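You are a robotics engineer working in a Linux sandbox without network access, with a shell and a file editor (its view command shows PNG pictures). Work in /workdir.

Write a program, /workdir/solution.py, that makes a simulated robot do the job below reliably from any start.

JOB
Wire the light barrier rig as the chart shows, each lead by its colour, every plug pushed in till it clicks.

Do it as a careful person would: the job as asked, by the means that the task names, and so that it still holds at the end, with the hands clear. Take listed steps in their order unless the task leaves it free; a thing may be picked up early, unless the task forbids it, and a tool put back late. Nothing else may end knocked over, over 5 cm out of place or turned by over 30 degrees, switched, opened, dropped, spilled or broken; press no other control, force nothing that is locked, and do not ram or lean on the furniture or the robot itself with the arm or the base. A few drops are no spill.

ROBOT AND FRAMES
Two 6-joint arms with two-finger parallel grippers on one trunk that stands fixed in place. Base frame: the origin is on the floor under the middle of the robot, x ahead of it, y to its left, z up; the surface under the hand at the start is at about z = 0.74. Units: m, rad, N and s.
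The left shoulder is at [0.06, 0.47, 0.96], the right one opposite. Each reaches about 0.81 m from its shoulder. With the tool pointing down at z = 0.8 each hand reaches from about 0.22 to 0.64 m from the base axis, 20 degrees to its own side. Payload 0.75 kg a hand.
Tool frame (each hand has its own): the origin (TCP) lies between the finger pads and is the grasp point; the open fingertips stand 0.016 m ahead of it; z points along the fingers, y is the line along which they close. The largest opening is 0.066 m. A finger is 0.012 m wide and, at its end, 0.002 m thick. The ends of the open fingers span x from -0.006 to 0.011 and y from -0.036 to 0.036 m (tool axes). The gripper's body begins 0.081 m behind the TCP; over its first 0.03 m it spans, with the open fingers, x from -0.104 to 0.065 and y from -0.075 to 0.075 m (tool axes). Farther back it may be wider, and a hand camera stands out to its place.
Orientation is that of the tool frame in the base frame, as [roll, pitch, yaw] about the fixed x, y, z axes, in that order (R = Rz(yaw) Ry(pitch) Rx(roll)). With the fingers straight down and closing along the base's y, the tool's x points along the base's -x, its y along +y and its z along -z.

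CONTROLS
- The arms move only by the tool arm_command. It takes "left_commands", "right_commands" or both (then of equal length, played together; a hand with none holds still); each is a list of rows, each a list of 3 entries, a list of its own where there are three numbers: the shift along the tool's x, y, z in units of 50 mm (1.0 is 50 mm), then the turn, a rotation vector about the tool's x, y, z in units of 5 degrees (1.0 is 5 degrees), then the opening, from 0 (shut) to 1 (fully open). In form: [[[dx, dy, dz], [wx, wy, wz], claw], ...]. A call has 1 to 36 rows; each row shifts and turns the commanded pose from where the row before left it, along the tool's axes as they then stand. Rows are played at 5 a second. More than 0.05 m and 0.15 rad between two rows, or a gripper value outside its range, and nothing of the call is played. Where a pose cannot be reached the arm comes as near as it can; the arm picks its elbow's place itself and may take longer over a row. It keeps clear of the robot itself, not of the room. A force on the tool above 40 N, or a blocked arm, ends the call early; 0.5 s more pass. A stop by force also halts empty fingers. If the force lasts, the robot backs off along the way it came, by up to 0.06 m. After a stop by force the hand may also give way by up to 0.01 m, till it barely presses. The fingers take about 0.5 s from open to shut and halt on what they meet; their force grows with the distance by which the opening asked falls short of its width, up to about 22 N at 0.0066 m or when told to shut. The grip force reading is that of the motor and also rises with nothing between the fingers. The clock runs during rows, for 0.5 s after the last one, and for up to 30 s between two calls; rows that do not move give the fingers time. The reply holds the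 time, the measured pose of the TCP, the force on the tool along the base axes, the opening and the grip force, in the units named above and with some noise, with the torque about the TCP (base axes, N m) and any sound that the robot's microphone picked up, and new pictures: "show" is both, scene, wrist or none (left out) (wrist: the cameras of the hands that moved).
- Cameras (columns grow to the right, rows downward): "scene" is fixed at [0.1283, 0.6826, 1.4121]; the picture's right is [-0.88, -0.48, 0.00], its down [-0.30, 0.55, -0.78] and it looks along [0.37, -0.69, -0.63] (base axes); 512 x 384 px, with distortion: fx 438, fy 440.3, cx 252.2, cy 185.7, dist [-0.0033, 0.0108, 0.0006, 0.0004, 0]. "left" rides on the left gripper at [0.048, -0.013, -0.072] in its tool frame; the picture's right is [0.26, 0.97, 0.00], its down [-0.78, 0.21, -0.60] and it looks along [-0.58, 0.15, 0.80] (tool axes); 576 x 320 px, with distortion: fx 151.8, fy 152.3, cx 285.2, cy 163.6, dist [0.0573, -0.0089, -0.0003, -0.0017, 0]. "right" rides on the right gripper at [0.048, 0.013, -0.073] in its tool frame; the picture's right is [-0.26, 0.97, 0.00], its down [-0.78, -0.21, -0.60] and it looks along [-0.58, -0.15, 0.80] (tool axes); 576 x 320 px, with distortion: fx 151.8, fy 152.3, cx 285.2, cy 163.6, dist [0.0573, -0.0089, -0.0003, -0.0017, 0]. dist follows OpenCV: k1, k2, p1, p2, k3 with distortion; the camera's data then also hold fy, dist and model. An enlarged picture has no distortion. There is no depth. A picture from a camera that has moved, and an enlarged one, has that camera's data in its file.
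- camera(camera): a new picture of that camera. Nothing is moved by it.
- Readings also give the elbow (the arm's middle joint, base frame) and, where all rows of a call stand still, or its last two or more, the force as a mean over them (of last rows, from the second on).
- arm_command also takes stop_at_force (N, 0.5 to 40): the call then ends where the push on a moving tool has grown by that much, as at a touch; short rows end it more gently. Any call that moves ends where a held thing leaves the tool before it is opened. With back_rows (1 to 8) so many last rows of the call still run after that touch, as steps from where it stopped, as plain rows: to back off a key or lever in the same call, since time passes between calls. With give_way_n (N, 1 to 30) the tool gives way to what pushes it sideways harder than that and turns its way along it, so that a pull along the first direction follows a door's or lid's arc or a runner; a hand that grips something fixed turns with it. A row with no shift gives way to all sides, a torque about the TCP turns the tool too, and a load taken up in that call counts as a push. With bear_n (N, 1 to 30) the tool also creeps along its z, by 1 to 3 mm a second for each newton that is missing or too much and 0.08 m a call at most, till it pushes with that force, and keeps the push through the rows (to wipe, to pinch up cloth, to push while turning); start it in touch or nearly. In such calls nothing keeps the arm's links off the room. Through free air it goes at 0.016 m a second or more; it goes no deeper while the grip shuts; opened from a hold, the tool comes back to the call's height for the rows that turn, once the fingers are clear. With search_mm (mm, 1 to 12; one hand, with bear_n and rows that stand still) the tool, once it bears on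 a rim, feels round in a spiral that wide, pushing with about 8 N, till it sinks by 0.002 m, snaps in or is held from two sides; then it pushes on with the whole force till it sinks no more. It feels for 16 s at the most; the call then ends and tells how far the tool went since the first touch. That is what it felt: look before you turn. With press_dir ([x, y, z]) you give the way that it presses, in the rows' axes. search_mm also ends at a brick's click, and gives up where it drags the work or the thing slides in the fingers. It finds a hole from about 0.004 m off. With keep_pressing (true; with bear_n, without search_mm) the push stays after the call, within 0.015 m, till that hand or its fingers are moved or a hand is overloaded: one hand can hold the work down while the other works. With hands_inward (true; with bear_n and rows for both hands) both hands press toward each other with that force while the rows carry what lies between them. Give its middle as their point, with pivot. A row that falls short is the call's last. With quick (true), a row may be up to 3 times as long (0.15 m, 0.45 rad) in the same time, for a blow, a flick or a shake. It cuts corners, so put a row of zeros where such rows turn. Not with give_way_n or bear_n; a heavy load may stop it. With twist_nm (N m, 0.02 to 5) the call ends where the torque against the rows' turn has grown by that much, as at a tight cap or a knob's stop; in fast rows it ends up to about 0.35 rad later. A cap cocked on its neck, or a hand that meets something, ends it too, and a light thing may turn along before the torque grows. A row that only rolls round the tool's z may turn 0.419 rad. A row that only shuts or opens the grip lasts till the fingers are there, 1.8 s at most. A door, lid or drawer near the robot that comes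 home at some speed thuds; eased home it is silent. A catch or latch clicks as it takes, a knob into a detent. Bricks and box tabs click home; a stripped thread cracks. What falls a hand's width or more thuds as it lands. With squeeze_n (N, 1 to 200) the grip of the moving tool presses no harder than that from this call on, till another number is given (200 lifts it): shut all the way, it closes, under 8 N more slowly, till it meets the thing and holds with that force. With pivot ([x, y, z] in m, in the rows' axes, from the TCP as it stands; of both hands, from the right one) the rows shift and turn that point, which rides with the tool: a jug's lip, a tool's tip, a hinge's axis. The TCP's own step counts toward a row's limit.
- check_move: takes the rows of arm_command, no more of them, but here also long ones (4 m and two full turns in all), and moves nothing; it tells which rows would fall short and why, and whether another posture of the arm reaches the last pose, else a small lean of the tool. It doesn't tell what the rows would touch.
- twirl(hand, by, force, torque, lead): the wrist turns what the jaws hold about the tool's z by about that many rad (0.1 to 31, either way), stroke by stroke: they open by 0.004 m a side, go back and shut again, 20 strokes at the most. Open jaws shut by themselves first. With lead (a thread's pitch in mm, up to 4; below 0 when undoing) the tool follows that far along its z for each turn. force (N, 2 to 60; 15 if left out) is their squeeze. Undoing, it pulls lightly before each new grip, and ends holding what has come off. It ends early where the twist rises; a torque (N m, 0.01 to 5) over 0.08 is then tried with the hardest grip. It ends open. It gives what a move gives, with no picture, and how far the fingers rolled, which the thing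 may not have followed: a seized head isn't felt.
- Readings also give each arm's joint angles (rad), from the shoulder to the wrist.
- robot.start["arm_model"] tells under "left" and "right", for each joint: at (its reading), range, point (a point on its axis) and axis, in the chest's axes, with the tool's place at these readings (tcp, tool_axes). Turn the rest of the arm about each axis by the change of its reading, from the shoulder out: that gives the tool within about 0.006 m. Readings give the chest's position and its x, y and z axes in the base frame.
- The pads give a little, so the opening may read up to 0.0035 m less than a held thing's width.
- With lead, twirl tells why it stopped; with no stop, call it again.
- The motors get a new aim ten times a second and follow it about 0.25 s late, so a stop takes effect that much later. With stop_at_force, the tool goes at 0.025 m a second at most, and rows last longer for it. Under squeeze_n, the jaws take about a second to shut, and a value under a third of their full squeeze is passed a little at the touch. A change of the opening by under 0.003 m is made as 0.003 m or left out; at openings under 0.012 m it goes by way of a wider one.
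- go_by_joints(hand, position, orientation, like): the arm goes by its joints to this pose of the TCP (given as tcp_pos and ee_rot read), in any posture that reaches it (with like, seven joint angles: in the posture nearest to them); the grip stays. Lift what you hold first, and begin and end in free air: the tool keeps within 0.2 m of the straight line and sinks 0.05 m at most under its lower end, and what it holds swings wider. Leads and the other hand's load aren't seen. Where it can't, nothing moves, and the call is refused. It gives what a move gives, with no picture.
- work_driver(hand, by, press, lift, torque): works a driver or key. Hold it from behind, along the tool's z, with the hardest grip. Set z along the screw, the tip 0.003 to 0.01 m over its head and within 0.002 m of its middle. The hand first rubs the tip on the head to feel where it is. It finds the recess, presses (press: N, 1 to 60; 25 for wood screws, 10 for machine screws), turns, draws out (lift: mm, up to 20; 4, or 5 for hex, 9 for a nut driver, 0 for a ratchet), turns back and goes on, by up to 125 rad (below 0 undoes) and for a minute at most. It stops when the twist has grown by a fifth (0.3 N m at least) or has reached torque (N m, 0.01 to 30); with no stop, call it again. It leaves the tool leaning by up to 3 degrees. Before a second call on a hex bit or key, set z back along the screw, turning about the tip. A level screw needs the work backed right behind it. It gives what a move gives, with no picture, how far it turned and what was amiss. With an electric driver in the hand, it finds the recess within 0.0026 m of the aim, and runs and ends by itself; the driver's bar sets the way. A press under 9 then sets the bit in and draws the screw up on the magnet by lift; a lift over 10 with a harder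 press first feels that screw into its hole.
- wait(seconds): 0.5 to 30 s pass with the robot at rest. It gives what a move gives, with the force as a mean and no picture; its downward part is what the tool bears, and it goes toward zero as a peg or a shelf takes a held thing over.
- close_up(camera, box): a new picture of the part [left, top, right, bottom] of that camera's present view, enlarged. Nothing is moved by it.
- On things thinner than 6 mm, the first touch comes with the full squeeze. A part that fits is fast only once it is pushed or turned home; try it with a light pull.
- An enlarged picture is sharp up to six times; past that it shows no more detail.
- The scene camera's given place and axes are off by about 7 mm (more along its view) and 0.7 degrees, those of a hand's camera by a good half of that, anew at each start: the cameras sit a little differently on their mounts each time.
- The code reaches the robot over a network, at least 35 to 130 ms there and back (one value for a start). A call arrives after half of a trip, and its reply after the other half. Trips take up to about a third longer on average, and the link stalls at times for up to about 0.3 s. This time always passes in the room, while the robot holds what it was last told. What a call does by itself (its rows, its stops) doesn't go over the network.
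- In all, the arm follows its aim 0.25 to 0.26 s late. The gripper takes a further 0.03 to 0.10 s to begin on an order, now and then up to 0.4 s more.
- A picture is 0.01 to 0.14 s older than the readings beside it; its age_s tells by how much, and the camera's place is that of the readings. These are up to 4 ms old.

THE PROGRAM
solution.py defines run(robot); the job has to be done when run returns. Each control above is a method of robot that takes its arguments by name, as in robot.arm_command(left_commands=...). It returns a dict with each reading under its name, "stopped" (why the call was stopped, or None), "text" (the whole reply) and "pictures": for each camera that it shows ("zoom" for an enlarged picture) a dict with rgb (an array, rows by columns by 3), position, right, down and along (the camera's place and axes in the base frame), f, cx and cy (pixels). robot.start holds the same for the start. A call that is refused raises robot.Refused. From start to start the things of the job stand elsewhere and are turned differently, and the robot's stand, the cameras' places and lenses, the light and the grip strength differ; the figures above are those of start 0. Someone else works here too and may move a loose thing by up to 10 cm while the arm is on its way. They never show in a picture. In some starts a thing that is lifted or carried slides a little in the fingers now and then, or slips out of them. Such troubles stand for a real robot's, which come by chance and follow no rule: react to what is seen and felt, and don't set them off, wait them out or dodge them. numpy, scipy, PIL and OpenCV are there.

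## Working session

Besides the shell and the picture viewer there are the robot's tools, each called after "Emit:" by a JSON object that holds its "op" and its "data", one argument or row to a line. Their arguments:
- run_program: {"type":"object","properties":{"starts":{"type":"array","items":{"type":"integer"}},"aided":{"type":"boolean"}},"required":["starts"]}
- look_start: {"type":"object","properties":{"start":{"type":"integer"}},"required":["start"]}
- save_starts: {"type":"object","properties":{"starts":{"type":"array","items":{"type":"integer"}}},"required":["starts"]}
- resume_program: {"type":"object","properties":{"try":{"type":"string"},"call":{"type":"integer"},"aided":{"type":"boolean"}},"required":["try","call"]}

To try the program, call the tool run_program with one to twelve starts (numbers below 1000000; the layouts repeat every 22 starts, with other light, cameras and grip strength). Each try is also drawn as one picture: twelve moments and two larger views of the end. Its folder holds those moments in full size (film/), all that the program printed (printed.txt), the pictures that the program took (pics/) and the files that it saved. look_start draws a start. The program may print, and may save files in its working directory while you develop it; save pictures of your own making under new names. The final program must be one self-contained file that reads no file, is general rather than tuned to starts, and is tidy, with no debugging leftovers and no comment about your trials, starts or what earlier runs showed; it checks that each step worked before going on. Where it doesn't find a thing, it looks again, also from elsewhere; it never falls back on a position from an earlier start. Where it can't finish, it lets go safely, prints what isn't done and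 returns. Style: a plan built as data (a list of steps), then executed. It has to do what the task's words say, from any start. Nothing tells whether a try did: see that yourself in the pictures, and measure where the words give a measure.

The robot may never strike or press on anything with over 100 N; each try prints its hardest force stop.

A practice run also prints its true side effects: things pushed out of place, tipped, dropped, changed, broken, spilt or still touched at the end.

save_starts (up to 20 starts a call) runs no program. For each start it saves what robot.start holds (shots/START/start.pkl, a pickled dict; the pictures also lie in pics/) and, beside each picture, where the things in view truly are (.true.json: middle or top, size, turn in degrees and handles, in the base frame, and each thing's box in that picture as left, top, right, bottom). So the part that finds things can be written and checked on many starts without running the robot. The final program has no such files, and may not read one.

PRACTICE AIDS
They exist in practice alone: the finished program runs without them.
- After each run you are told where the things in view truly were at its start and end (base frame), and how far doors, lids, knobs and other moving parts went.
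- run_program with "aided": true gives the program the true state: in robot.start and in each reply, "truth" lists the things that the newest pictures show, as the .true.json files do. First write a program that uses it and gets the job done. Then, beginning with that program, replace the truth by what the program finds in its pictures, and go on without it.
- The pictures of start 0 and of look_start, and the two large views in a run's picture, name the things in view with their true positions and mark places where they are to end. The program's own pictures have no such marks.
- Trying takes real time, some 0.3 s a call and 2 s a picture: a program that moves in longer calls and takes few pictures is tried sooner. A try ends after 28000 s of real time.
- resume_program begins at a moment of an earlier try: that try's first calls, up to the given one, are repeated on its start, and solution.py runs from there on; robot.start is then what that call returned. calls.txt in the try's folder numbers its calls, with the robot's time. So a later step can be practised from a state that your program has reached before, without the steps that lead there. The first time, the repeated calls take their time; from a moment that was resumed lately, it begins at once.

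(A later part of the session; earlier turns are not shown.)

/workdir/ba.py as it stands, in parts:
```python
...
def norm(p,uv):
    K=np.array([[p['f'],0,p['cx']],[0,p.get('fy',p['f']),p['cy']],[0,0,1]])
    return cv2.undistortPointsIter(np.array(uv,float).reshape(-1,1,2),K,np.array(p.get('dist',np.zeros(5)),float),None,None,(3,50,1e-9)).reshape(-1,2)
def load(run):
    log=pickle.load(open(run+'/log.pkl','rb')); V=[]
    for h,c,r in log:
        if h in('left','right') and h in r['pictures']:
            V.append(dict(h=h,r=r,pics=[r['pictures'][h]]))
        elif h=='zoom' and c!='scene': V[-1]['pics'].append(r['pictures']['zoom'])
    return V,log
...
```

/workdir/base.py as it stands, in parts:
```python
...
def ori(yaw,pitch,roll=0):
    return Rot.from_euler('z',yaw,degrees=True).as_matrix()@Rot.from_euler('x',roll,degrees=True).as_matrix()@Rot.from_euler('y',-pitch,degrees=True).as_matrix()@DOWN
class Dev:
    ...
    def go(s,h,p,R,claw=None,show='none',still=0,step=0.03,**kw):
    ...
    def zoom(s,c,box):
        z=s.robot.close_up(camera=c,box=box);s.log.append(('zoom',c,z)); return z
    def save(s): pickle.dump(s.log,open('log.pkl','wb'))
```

View /workdir/v/a.png

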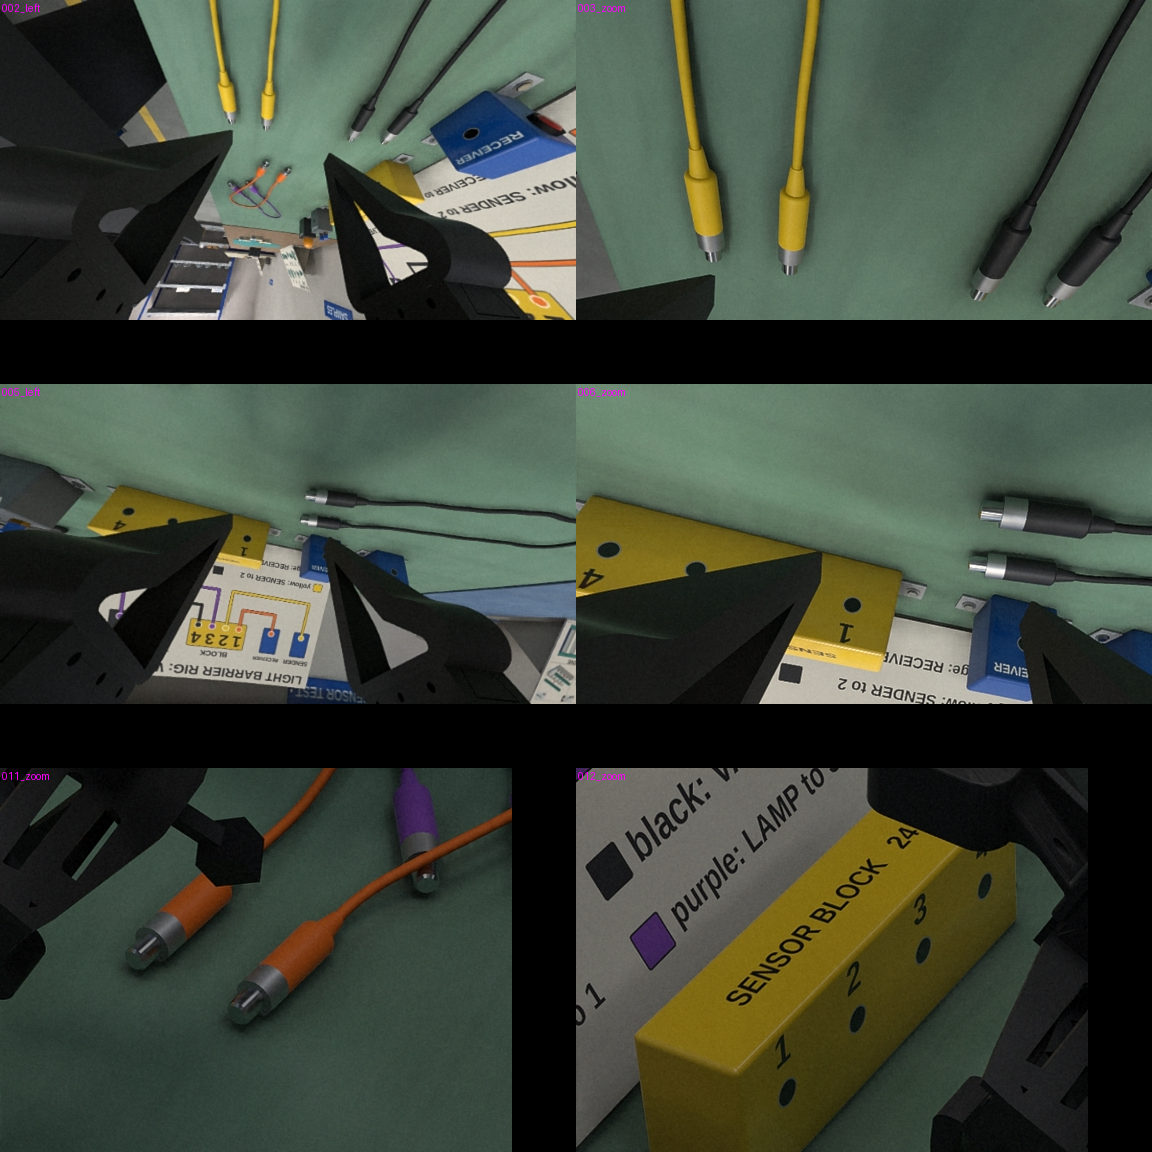

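```bash
cd /workdir; ls runs/004_start0/pics | wc -l; df -h /workdir | tail -1; du -sh runs; cat > vis.py <<'EOF'
import numpy as np, cv2
def grid(ims,out,cols=3,scale=1.0,labels=None):
    ims=[cv2.resize(np.ascontiguousarray(i if i.ndim==3 else np.dstack([i]*3)).astype(np.uint8),None,fx=scale,fy=scale,interpolation=cv2.INTER_AREA if scale<=1 else cv2.INTER_CUBIC) for i in ims]
    w=max(i.shape[1] for i in ims);h=max(i.shape[0] for i in ims)
    M=np.zeros((h*((len(ims)+cols-1)//cols),w*cols,3),np.uint8)
    for k,i in enumerate(ims):
        cv2.putText(i,str(labels[k] if labels else k),(2,12),0,0.45,(255,0,255),1)
        M[h*(k//cols):h*(k//cols)+i.shape[0],w*(k%cols):w*(k%cols)+i.shape[1]]=i
    cv2.imwrite(out,M[...,::-1])
EOF
python3 -c "
import pickle;from vis import *
V,P,g=pickle.load(open('runs/004_start0/ba.pkl','rb'))
L=[(0,0),(1,0),(6,0),(5,1),(7,1),(9,1),(27,0),(28,1),(30,1)]
grid([V[i]['pics'][k]['rgb'] for i,k in L],'v/a.png',3,1,L)
"
```

```text
176
/dev/vda        252G  1.8G   80G   3% /
349M	runs
```

View /workdir/v/a.png

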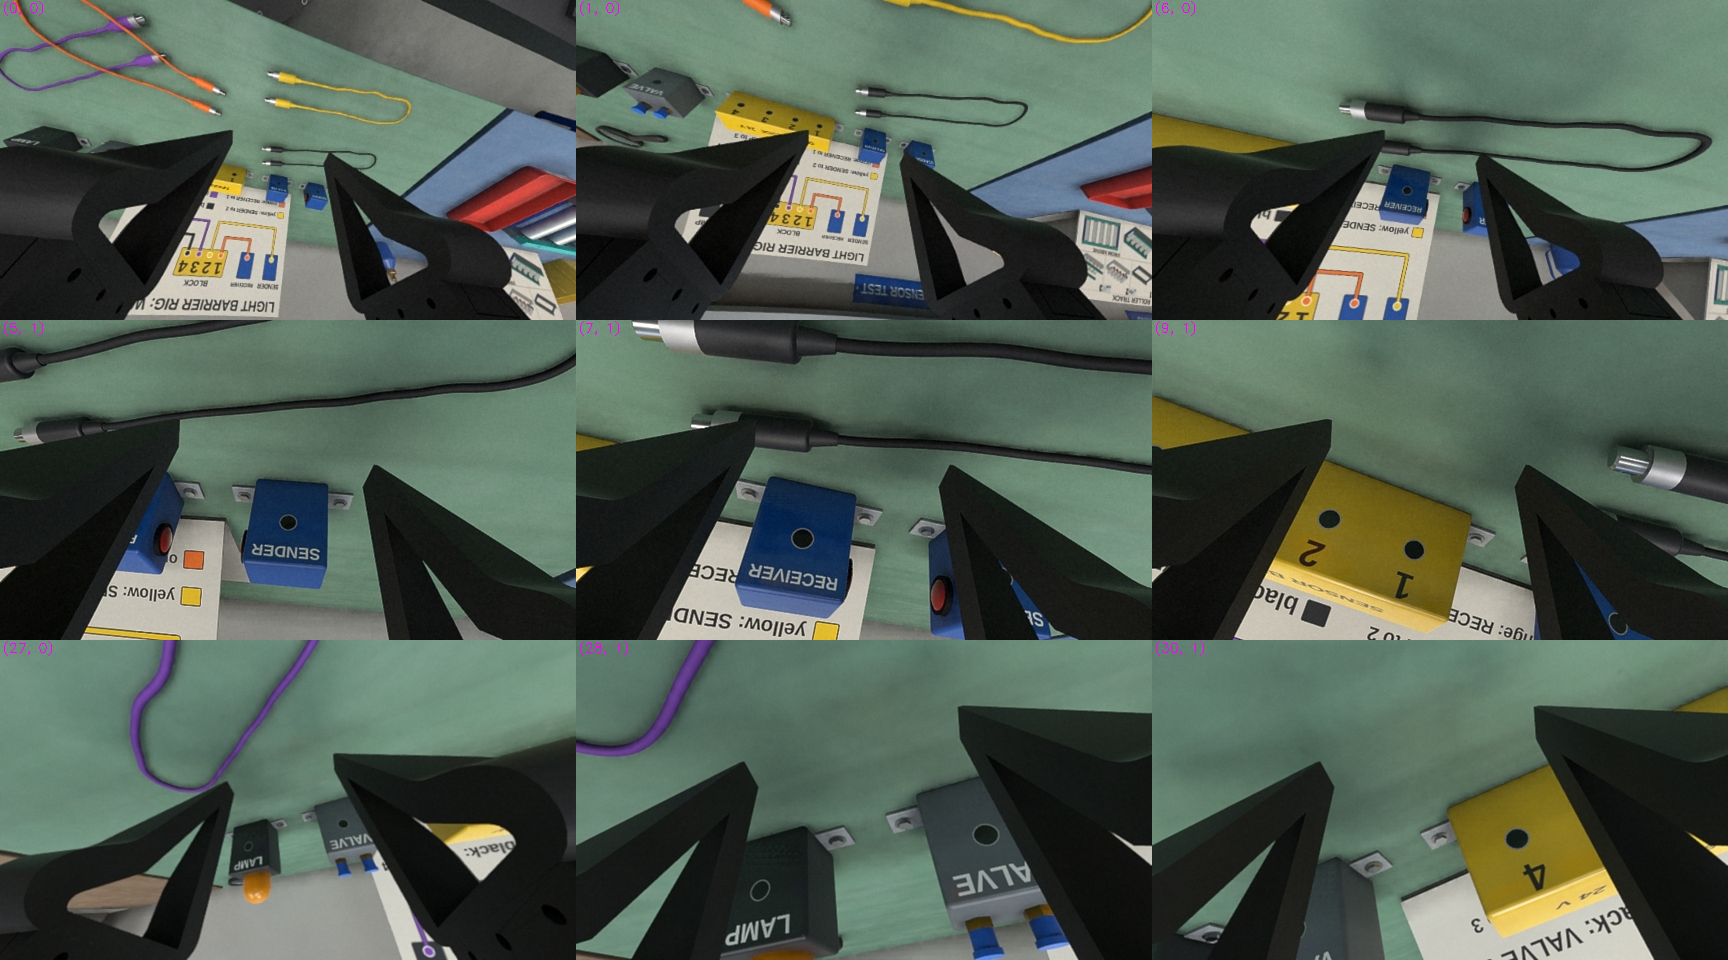

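```bash
cd /workdir; cat > geo.py <<'EOF'
import pickle,sys;from vis import *;from ba import *
def proj(p,R,c,X):
    q=(X-c)@R; z=np.maximum(q[...,2],1e-4); x=q[...,0]/z;y=q[...,1]/z
    k1,k2,p1,p2,k3=p.get('dist',np.zeros(5));r2=np.minimum(x*x+y*y,5);s=1+k1*r2+k2*r2*r2
    return np.stack([(x*s+2*p1*x*y+p2*(r2+2*x*x))*p['f']+p['cx'],(y*s+p1*(r2+2*y*y)+2*p2*x*y)*p.get('fy',p['f'])+p['cy']],-1)
def rect(v,k,o,a,b,n,m,res):
    j,i=np.meshgrid(np.arange(n)-n/2,np.arange(m)-m/2);X=np.array(o)+res*(j[...,None]*np.array(a)+i[...,None]*np.array(b))
    uv=proj(v['pics'][k],v['Rt'],v['ct'],X).astype(np.float32);return cv2.remap(v['pics'][k]['rgb'],uv,None,cv2.INTER_CUBIC)
def tri(V,L):
    C=np.array([V[i]['ct'] for i,k,u in L]);D=np.array([V[i]['Rt']@np.r_[norm(V[i]['pics'][k],u)[0],1] for i,k,u in L]);D/=np.linalg.norm(D,axis=1)[:,None]
    A=np.eye(3)[None]-D[:,:,None]*D[:,None,:];return np.linalg.solve(A.sum(0),(A@C[:,:,None]).sum(0))[:,0]
def ticks(im,step):
    im=im.copy();h,w=im.shape[:2]
    for x in range((w//2)%step,w,step):
        for y in range((h//2)%step,h,step): cv2.circle(im,(x,y),1,(255,0,0) if (x,y)!=(w//2,h//2) else (0,255,255),-1)
    return im
if __name__=='__main__':
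    V,P,g=pickle.load(open('runs/004_start0/ba.pkl','rb'))
    rec=tri(V,[(7,1,(226,218)),(6,0,(255,190)),(1,0,(298,140))]);print(rec)
    p1=tri(V,[(9,1,(262,230)),(1,0,(244,126))]);p4=tri(V,[(30,1,(365,198)),(1,0,(163,105))]);print(p1,p4)
    va=tri(V,[(28,1,(409,194)),(1,0,(85,83))]);print(va)
    se=tri(V,[(5,1,(288,202)),(1,0,(345,151))]);print(se)
    ims=[ticks(rect(V[i],k,o,[0.035,-1,0],[0,0,-1],400,400,0.00025),40) for i,k,o in [(7,1,rec),(9,1,p1),(30,1,p4),(28,1,va),(5,1,se)]]
    ims.append(ticks(rect(V[6],0,[0.522,0.179,0.7475],[0,-1,0],[-1,0,0],400,400,0.00025),40))
    ims.append(ticks(rect(V[15],0,[0.362,0.153,0.7475],[0,-1,0],[-1,0,0],400,400,0.00025),40))
    ims.append(ticks(rect(V[4],0,[0.477,0.169,0.7475],[0,-1,0],[-1,0,0],400,400,0.00025),40))
    grid(ims,'v/a.png',4)
EOF
python3 geo.py
```

```text
[0.57  0.204 0.776]
[0.568 0.082 0.778] [ 0.566 -0.063  0.781]
[ 0.571 -0.184  0.777]
[0.575 0.323 0.77 ]
```

View /workdir/v/a.png

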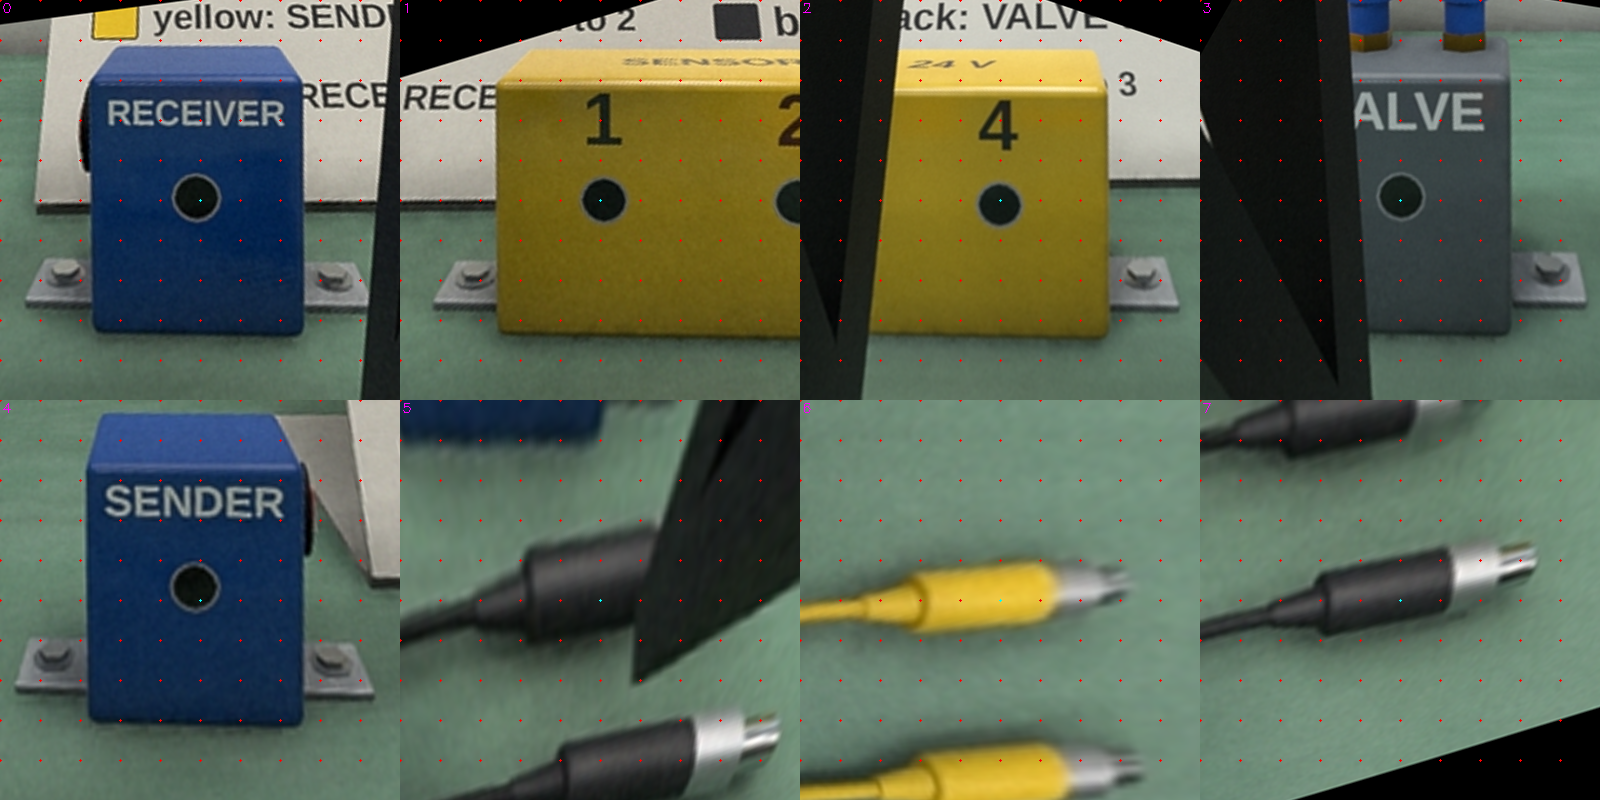

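```bash
cd /workdir; cat base.py > solution.py; cat >> solution.py <<'EOF'
def run(robot):
    d=Dev(robot)
    d.go('right',[0.3,-0.3,1.0],ori(0,0))
    h='left'
    for c in (0.7,0.45,0.22,0.0):
        d.go(h,[0.40,0.35,0.87],ori(-84,0),c,show='wrist',still=3)
        d.zoom(h,[190,100,380,205])
    R=ori(-85,15)
    d.go(h,[0.363,0.15,0.80],R,0.5,show='wrist',still=2); d.zoom(h,[142,60,430,220])
    for z in (0.775,0.765,0.76,0.755,0.75,0.746):
        d.go(h,[0.363,0.15,z],R,0.5); d.zoom(h,[142,60,430,220])
    d.go(h,[0.363,0.15,z],R,0.0,show='wrist',still=3); d.zoom(h,[142,60,430,220])
    r=d.go(h,[0.363,0.15,0.80],R,0.0,show='both',still=1); d.zoom(h,[142,60,430,220]); d.zoom(h,[200,130,350,213])
    print([t for t in r['truth'] if t['name']=='yellow plug'])
    d.zoom('scene',[240,200,325,264])
    d.save()
EOF
```

```text
(no output)
```

Emit:
{"op": "run_program", "data": {
  "starts": [0],
  "aided": true
}}

```text
start 0: the program ran to its end; ended at 21 s after 29 calls; force stops 1, the hardest at 40 N; side effects: yellow lead b is still touched; picture: runs/005_start0/film.png
truly, at the start (base frame, m): yellow lead middle [0.324, 0.308, 0.743]; yellow plug middle [0.316, 0.149, 0.747], turned 178.0 degrees; yellow plug middle [0.362, 0.153, 0.747], turned 16.0 degrees; orange lead middle [0.36, -0.143, 0.748]; orange plug middle [0.373, 0.012, 0.747], turned 164.0 degrees; orange plug middle [0.418, 0.004, 0.747], turned -7.0 degrees; black lead middle [0.468, 0.329, 0.743]; black plug middle [0.477, 0.169, 0.747], turned 180.0 degrees; black plug middle [0.522, 0.179, 0.747], turned -176.0 degrees; purple lead middle [0.415, -0.232, 0.743]; purple plug middle [0.32, -0.104, 0.747], turned -158.0 degrees; purple plug middle [0.36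, -0.082, 0.747], turned 36.0 degrees
truly, at the end (base frame, m): yellow lead middle [0.322, 0.309, 0.753]; yellow plug middle [0.316, 0.149, 0.748], turned 170.0 degrees; yellow plug middle [0.36, 0.158, 0.792], turned -19.0 degrees; orange lead middle [0.36, -0.143, 0.748]; orange plug middle [0.373, 0.012, 0.747], turned 164.0 degrees; orange plug middle [0.418, 0.004, 0.747], turned -7.0 degrees; black lead middle [0.468, 0.329, 0.743]; black plug middle [0.477, 0.169, 0.747], turned 180.0 degrees; black plug middle [0.522, 0.179, 0.747], turned -176.0 degrees; purple lead middle [0.415, -0.232, 0.743]; purple plug middle [0.32, -0.104, 0.747], turned -158.0 degrees; purple plug middle [0.36, -0.082, 0.747], turned 36.0 degrees; wiring chart middle [0.739, 0.058, 0.873], turned -88.0 degrees
right 2.1 to [ 0.3 -0.3  1. ] err [0.2 1.6 0. ] [0.  0.3 0.1] F [8.6, 6.5, 2.5] open 0.066 0.1 None []
left 5.8 to [0.4  0.35 0.87] err [ 0.7 -1.9  1.4] [-0.9 -0.1 -0. ] F [-0.9, 0.4, 4.4] open 0.046 0.1 None []
left 7.5 to [0.4  0.35 0.87] err [ 1.1 -2.   1.1] [-0.9 -0.2 -0. ] F [1.1, -1.0, 4.7] open 0.03 0.0 None []
left 9.2 to [0.4  0.35 0.87] err [ 1.1 -1.9  0.6] [-0.9 -0.2 -0. ] F [-0.8, -0.1, 3.6] open 0.015 0.1 None []
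left 10.8 to [0.4  0.35 0.87] err [ 0.9 -1.7  0.5] [-0.8 -0.1 -0. ] F [-1.6, 0.6, 1.7] open 0.0 17.3 None []
left 13.5 to [0.363 0.15  0.8  ] err [-3.1  0.9  0.3] [ 0.1  0.6 -0.2] F [-7.3, 6.9, 4.0] open 0.033 0.0 None []
left 14.3 to [0.363 0.15  0.775] err [-2.1 -0.4  1.9] [ 0.   0.5 -0.1] F [-5.2, 3.2, 4.1] open 0.033 0.1 None []
left 15.2 to [0.363 0.15  0.765] err [-1.6 -0.6  2.7] [ 0.   0.5 -0.1] F [-5.0, 4.2, 4.2] open 0.033 0.1 None []
left 16.0 to [0.363 0.15  0.76 ] err [-1.7 -0.7  2.5] [-0.   0.6 -0. ] F [-5.6, 5.5, 5.1] open 0.033 0.0 None []
left 16.9 to [0.363 0.15  0.755] err [-1.5 -0.8  4.3] [-0.2  0.5  0. ] F [-7.8, 7.3, 9.8] open 0.0325 0.0 None []
left 17.7 to [0.363 0.15  0.75 ] err [-0.6 -0.9  9.1] [-0.4  0.6  0.4] F [-13.3, 14.1, 22.9] open 0.0313 0.0 None []
left 18.6 to [0.363 0.15  0.746] err [ 0.1 -0.8 13.1] [-0.5  0.6  0.7] F [-14.1, 16.7, 30.6] open 0.0304 0.1 None []
left 19.6 to [0.363 0.15  0.746] err [ 5.8 -0.3 13.2] [-0.8 -0.4  0.7] F [0.6, 0.6, -0.8] open 0.0203 0.0 stopped in row 1 (left hand): the force on the tool passed its limit at 40 N (the readings are from after the stop); the commanded pose is now the measured one ['stops so far: 1, the hardest at 40 N', 'stopped in row 1 (left hand): the force on the tool passed its limit at 40 N (the readings are from after the stop); the commanded pose is now the measured one']
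left 20.8 to [0.363 0.15  0.8  ] err [0.6 3.1 4.1] [-0.2  0.7  0.6] F [3.8, -3.5, -8.1] open 0.014 22.3 None ['stops so far: 1, the hardest at 40 N']
[{'name': 'yellow plug', 'centre': [0.316, 0.149, 0.748], 'size': [0.015, 0.015, 0.065], 'yaw': 170.0, 'tilt': 90, 'foot_top_z': [0.74, 0.755]}, {'name': 'yellow plug', 'centre': [0.361, 0.158, 0.792], 'size': [0.015, 0.015, 0.065], 'yaw': -16.0, 'tilt': 89, 'foot_top_z': [0.784, 0.801]}]
```

```bash
cd /workdir; cat > showlog.py <<'EOF'
import pickle,sys;from vis import *
log=pickle.load(open(sys.argv[1]+'/log.pkl','rb'))
ims=[];L=[]
for i,(h,c,r) in enumerate(log):
    for k,p in r['pictures'].items(): ims.append(p['rgb']);L.append(f'{len(L)}:{i}{k}')
sel=eval(sys.argv[2]) if len(sys.argv)>2 else range(len(ims))
print(L)
grid([ims[i] for i in sel],'v/a.png',3,float(sys.argv[3]) if len(sys.argv)>3 else 1,[L[i] for i in sel])
EOF
python3 showlog.py runs/005_start0 "[6,8,10,12,14,-8,-6,-4,-3,-2,-1]" 0.9
```

```text
['0:0scene', '1:0right', '2:0left', '3:2left', '4:3zoom', '5:4left', '6:5zoom', '7:6left', '8:7zoom', '9:8left', '10:9zoom', '11:10left', '12:11zoom', '13:13zoom', '14:15zoom', '15:17zoom', '16:19zoom', '17:21zoom', '18:23zoom', '19:24left', '20:25zoom', '21:26scene', '22:26left', '23:27zoom', '24:28zoom', '25:29zoom']
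```

View /workdir/v/a.png

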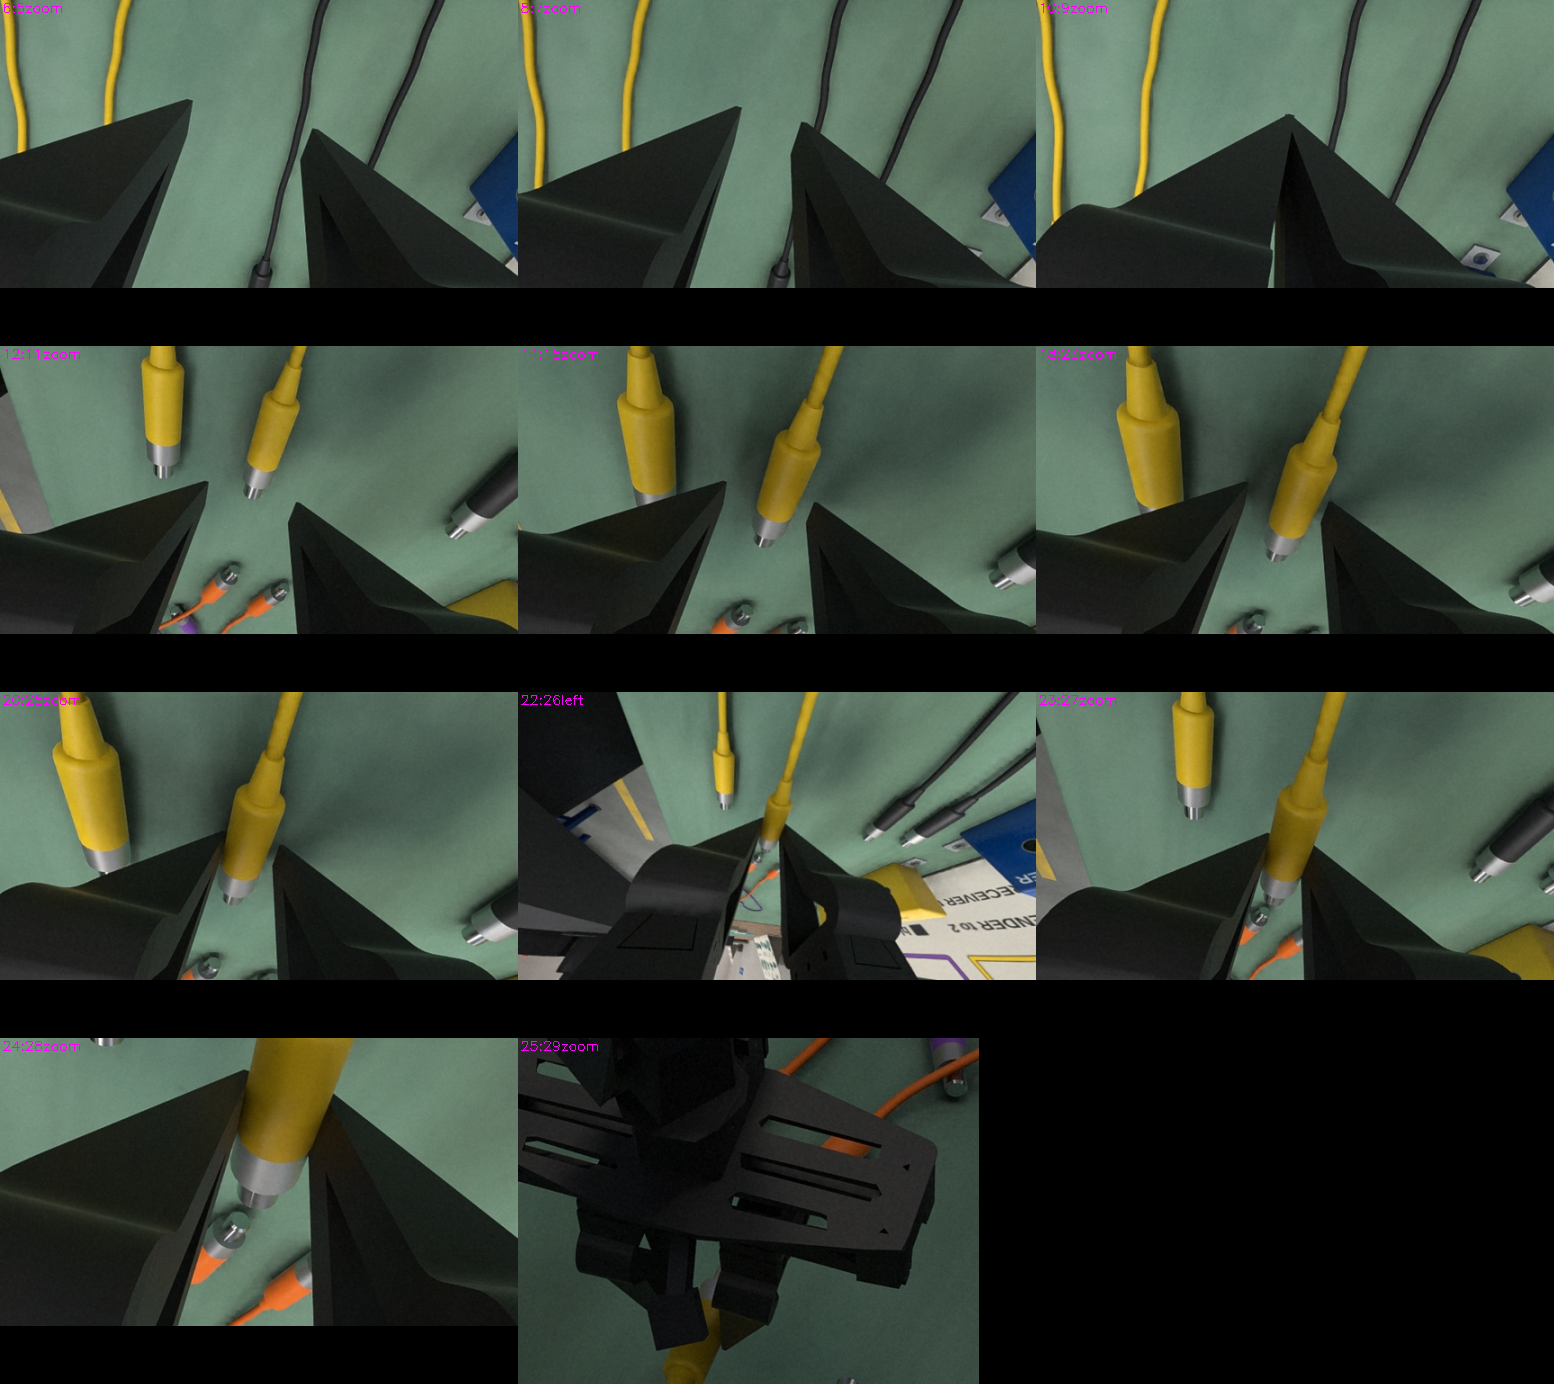

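```bash
cd /workdir; cat base.py > solution.py; cat >> solution.py <<'EOF'
def run(robot):
    d=Dev(robot)
    h='left'
    d.go(h,[0.40,0.22,0.84],ori(-45,15),0.0)
    R=ori(2,15)
    d.go(h,[0.48,0.322,0.81],R,0.0)
    for x in (0.50,0.52,0.535,0.541):
        r=d.go(h,[x,0.324+(x-0.547)*0.035,0.785],R,0.0,still=1); d.zoom(h,[200,130,350,213])
        print([(t['centre'],t['yaw'],t['tilt']) for t in r['truth'] if t['name']=='yellow plug'])
    d.zoom('scene',[100,260,185,324])
    d.save()
EOF
```

```text
(no output)
```

Emit:
{"op": "resume_program", "data": {
  "try": "005_start0",
  "call": 29,
  "aided": true
}}

```text
start 0: the program ran to its end; ended at 29 s after 11 calls; force stops 1, the hardest at 40 N; side effects: yellow lead b is still touched; picture: runs/006_start0/film.png
truly, at the start (base frame, m): yellow lead middle [0.324, 0.308, 0.743]; yellow plug middle [0.316, 0.149, 0.747], turned 178.0 degrees; yellow plug middle [0.362, 0.153, 0.747], turned 16.0 degrees; orange lead middle [0.36, -0.143, 0.748]; orange plug middle [0.373, 0.012, 0.747], turned 164.0 degrees; orange plug middle [0.418, 0.004, 0.747], turned -7.0 degrees; black lead middle [0.468, 0.329, 0.743]; black plug middle [0.477, 0.169, 0.747], turned 180.0 degrees; black plug middle [0.522, 0.179, 0.747], turned -176.0 degrees; purple lead middle [0.415, -0.232, 0.743]; purple plug middle [0.32, -0.104, 0.747], turned -158.0 degrees; purple plug middle [0.36, -0.082, 0.747], turned 36.0 degrees
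truly, at the end (base frame, m): yellow lead middle [0.341, 0.336, 0.751]; yellow plug middle [0.323, 0.157, 0.748], turned 178.0 degrees; yellow plug middle [0.534, 0.315, 0.783], turned 122.0 degrees; orange lead middle [0.36, -0.143, 0.748]; orange plug middle [0.373, 0.012, 0.747], turned 164.0 degrees; orange plug middle [0.418, 0.004, 0.747], turned -7.0 degrees; black lead middle [0.468, 0.329, 0.743]; black plug middle [0.477, 0.169, 0.747], turned 180.0 degrees; black plug middle [0.522, 0.179, 0.747], turned -176.0 degrees; purple lead middle [0.415, -0.232, 0.743]; purple plug middle [0.32, -0.104, 0.747], turned -158.0 degrees; purple plug middle [0.36, -0.082, 0.747], turned 36.0 degrees; wiring chart middle [0.739, 0.058, 0.873], turned -88.0 degrees
left 22.8 to [0.4  0.22 0.84] err [ 2.1 -4.5  3.5] [-0.6 -0.3 -0.2] F [8.8, -6.9, -6.4] open 0.0139 22.0 None ['stops so far: 1, the hardest at 40 N']
left 24.8 to [0.48  0.322 0.81 ] err [-0.4 -3.5  9.3] [-0.9 -0.5 -0. ] F [-10.6, 4.0, 1.5] open 0.0139 22.3 None ['stops so far: 1, the hardest at 40 N']
left 26.0 to [0.5    0.3224 0.785 ] err [-1.4 -5.1  9.9] [-0.7 -0.1  0.2] F [-9.7, 3.1, 3.7] open 0.0139 22.1 None ['stops so far: 1, the hardest at 40 N']
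[([0.323, 0.159, 0.748], -179.0, 90), ([0.492, 0.314, 0.784], 113.0, 91)]
left 27.0 to [0.52   0.3231 0.785 ] err [ 0.3 -4.9 10.2] [-0.8 -0.5  0.1] F [-11.8, 3.9, 2.4] open 0.0139 21.7 None ['stops so far: 1, the hardest at 40 N']
[([0.323, 0.158, 0.748], 178.0, 90), ([0.514, 0.314, 0.784], 124.0, 91)]
left 28.1 to [0.535  0.3236 0.785 ] err [-0.5 -5.8  9.4] [-0.8 -0.5  0.1] F [-12.0, 5.2, 2.5] open 0.0139 22.3 None ['stops so far: 1, the hardest at 40 N']
[([0.323, 0.157, 0.748], -180.0, 90), ([0.528, 0.314, 0.784], 124.0, 91)]
left 29.1 to [0.541  0.3238 0.785 ] err [ 0.1 -5.5  8.6] [-0.8 -0.4 -0. ] F [-13.3, 4.4, 2.1] open 0.0139 21.7 None ['stops so far: 1, the hardest at 40 N']
[([0.323, 0.157, 0.748], 178.0, 90), ([0.534, 0.315, 0.783], 122.0, 91)]
```

```bash
cd /workdir; python3 showlog.py $(ls -d runs/* | tail -1) "[-5,-4,-3,-2,-1]" 0.9
```

```text
['0:0zoom', '1:4zoom', '2:6zoom', '3:8zoom', '4:10zoom', '5:11zoom']
```

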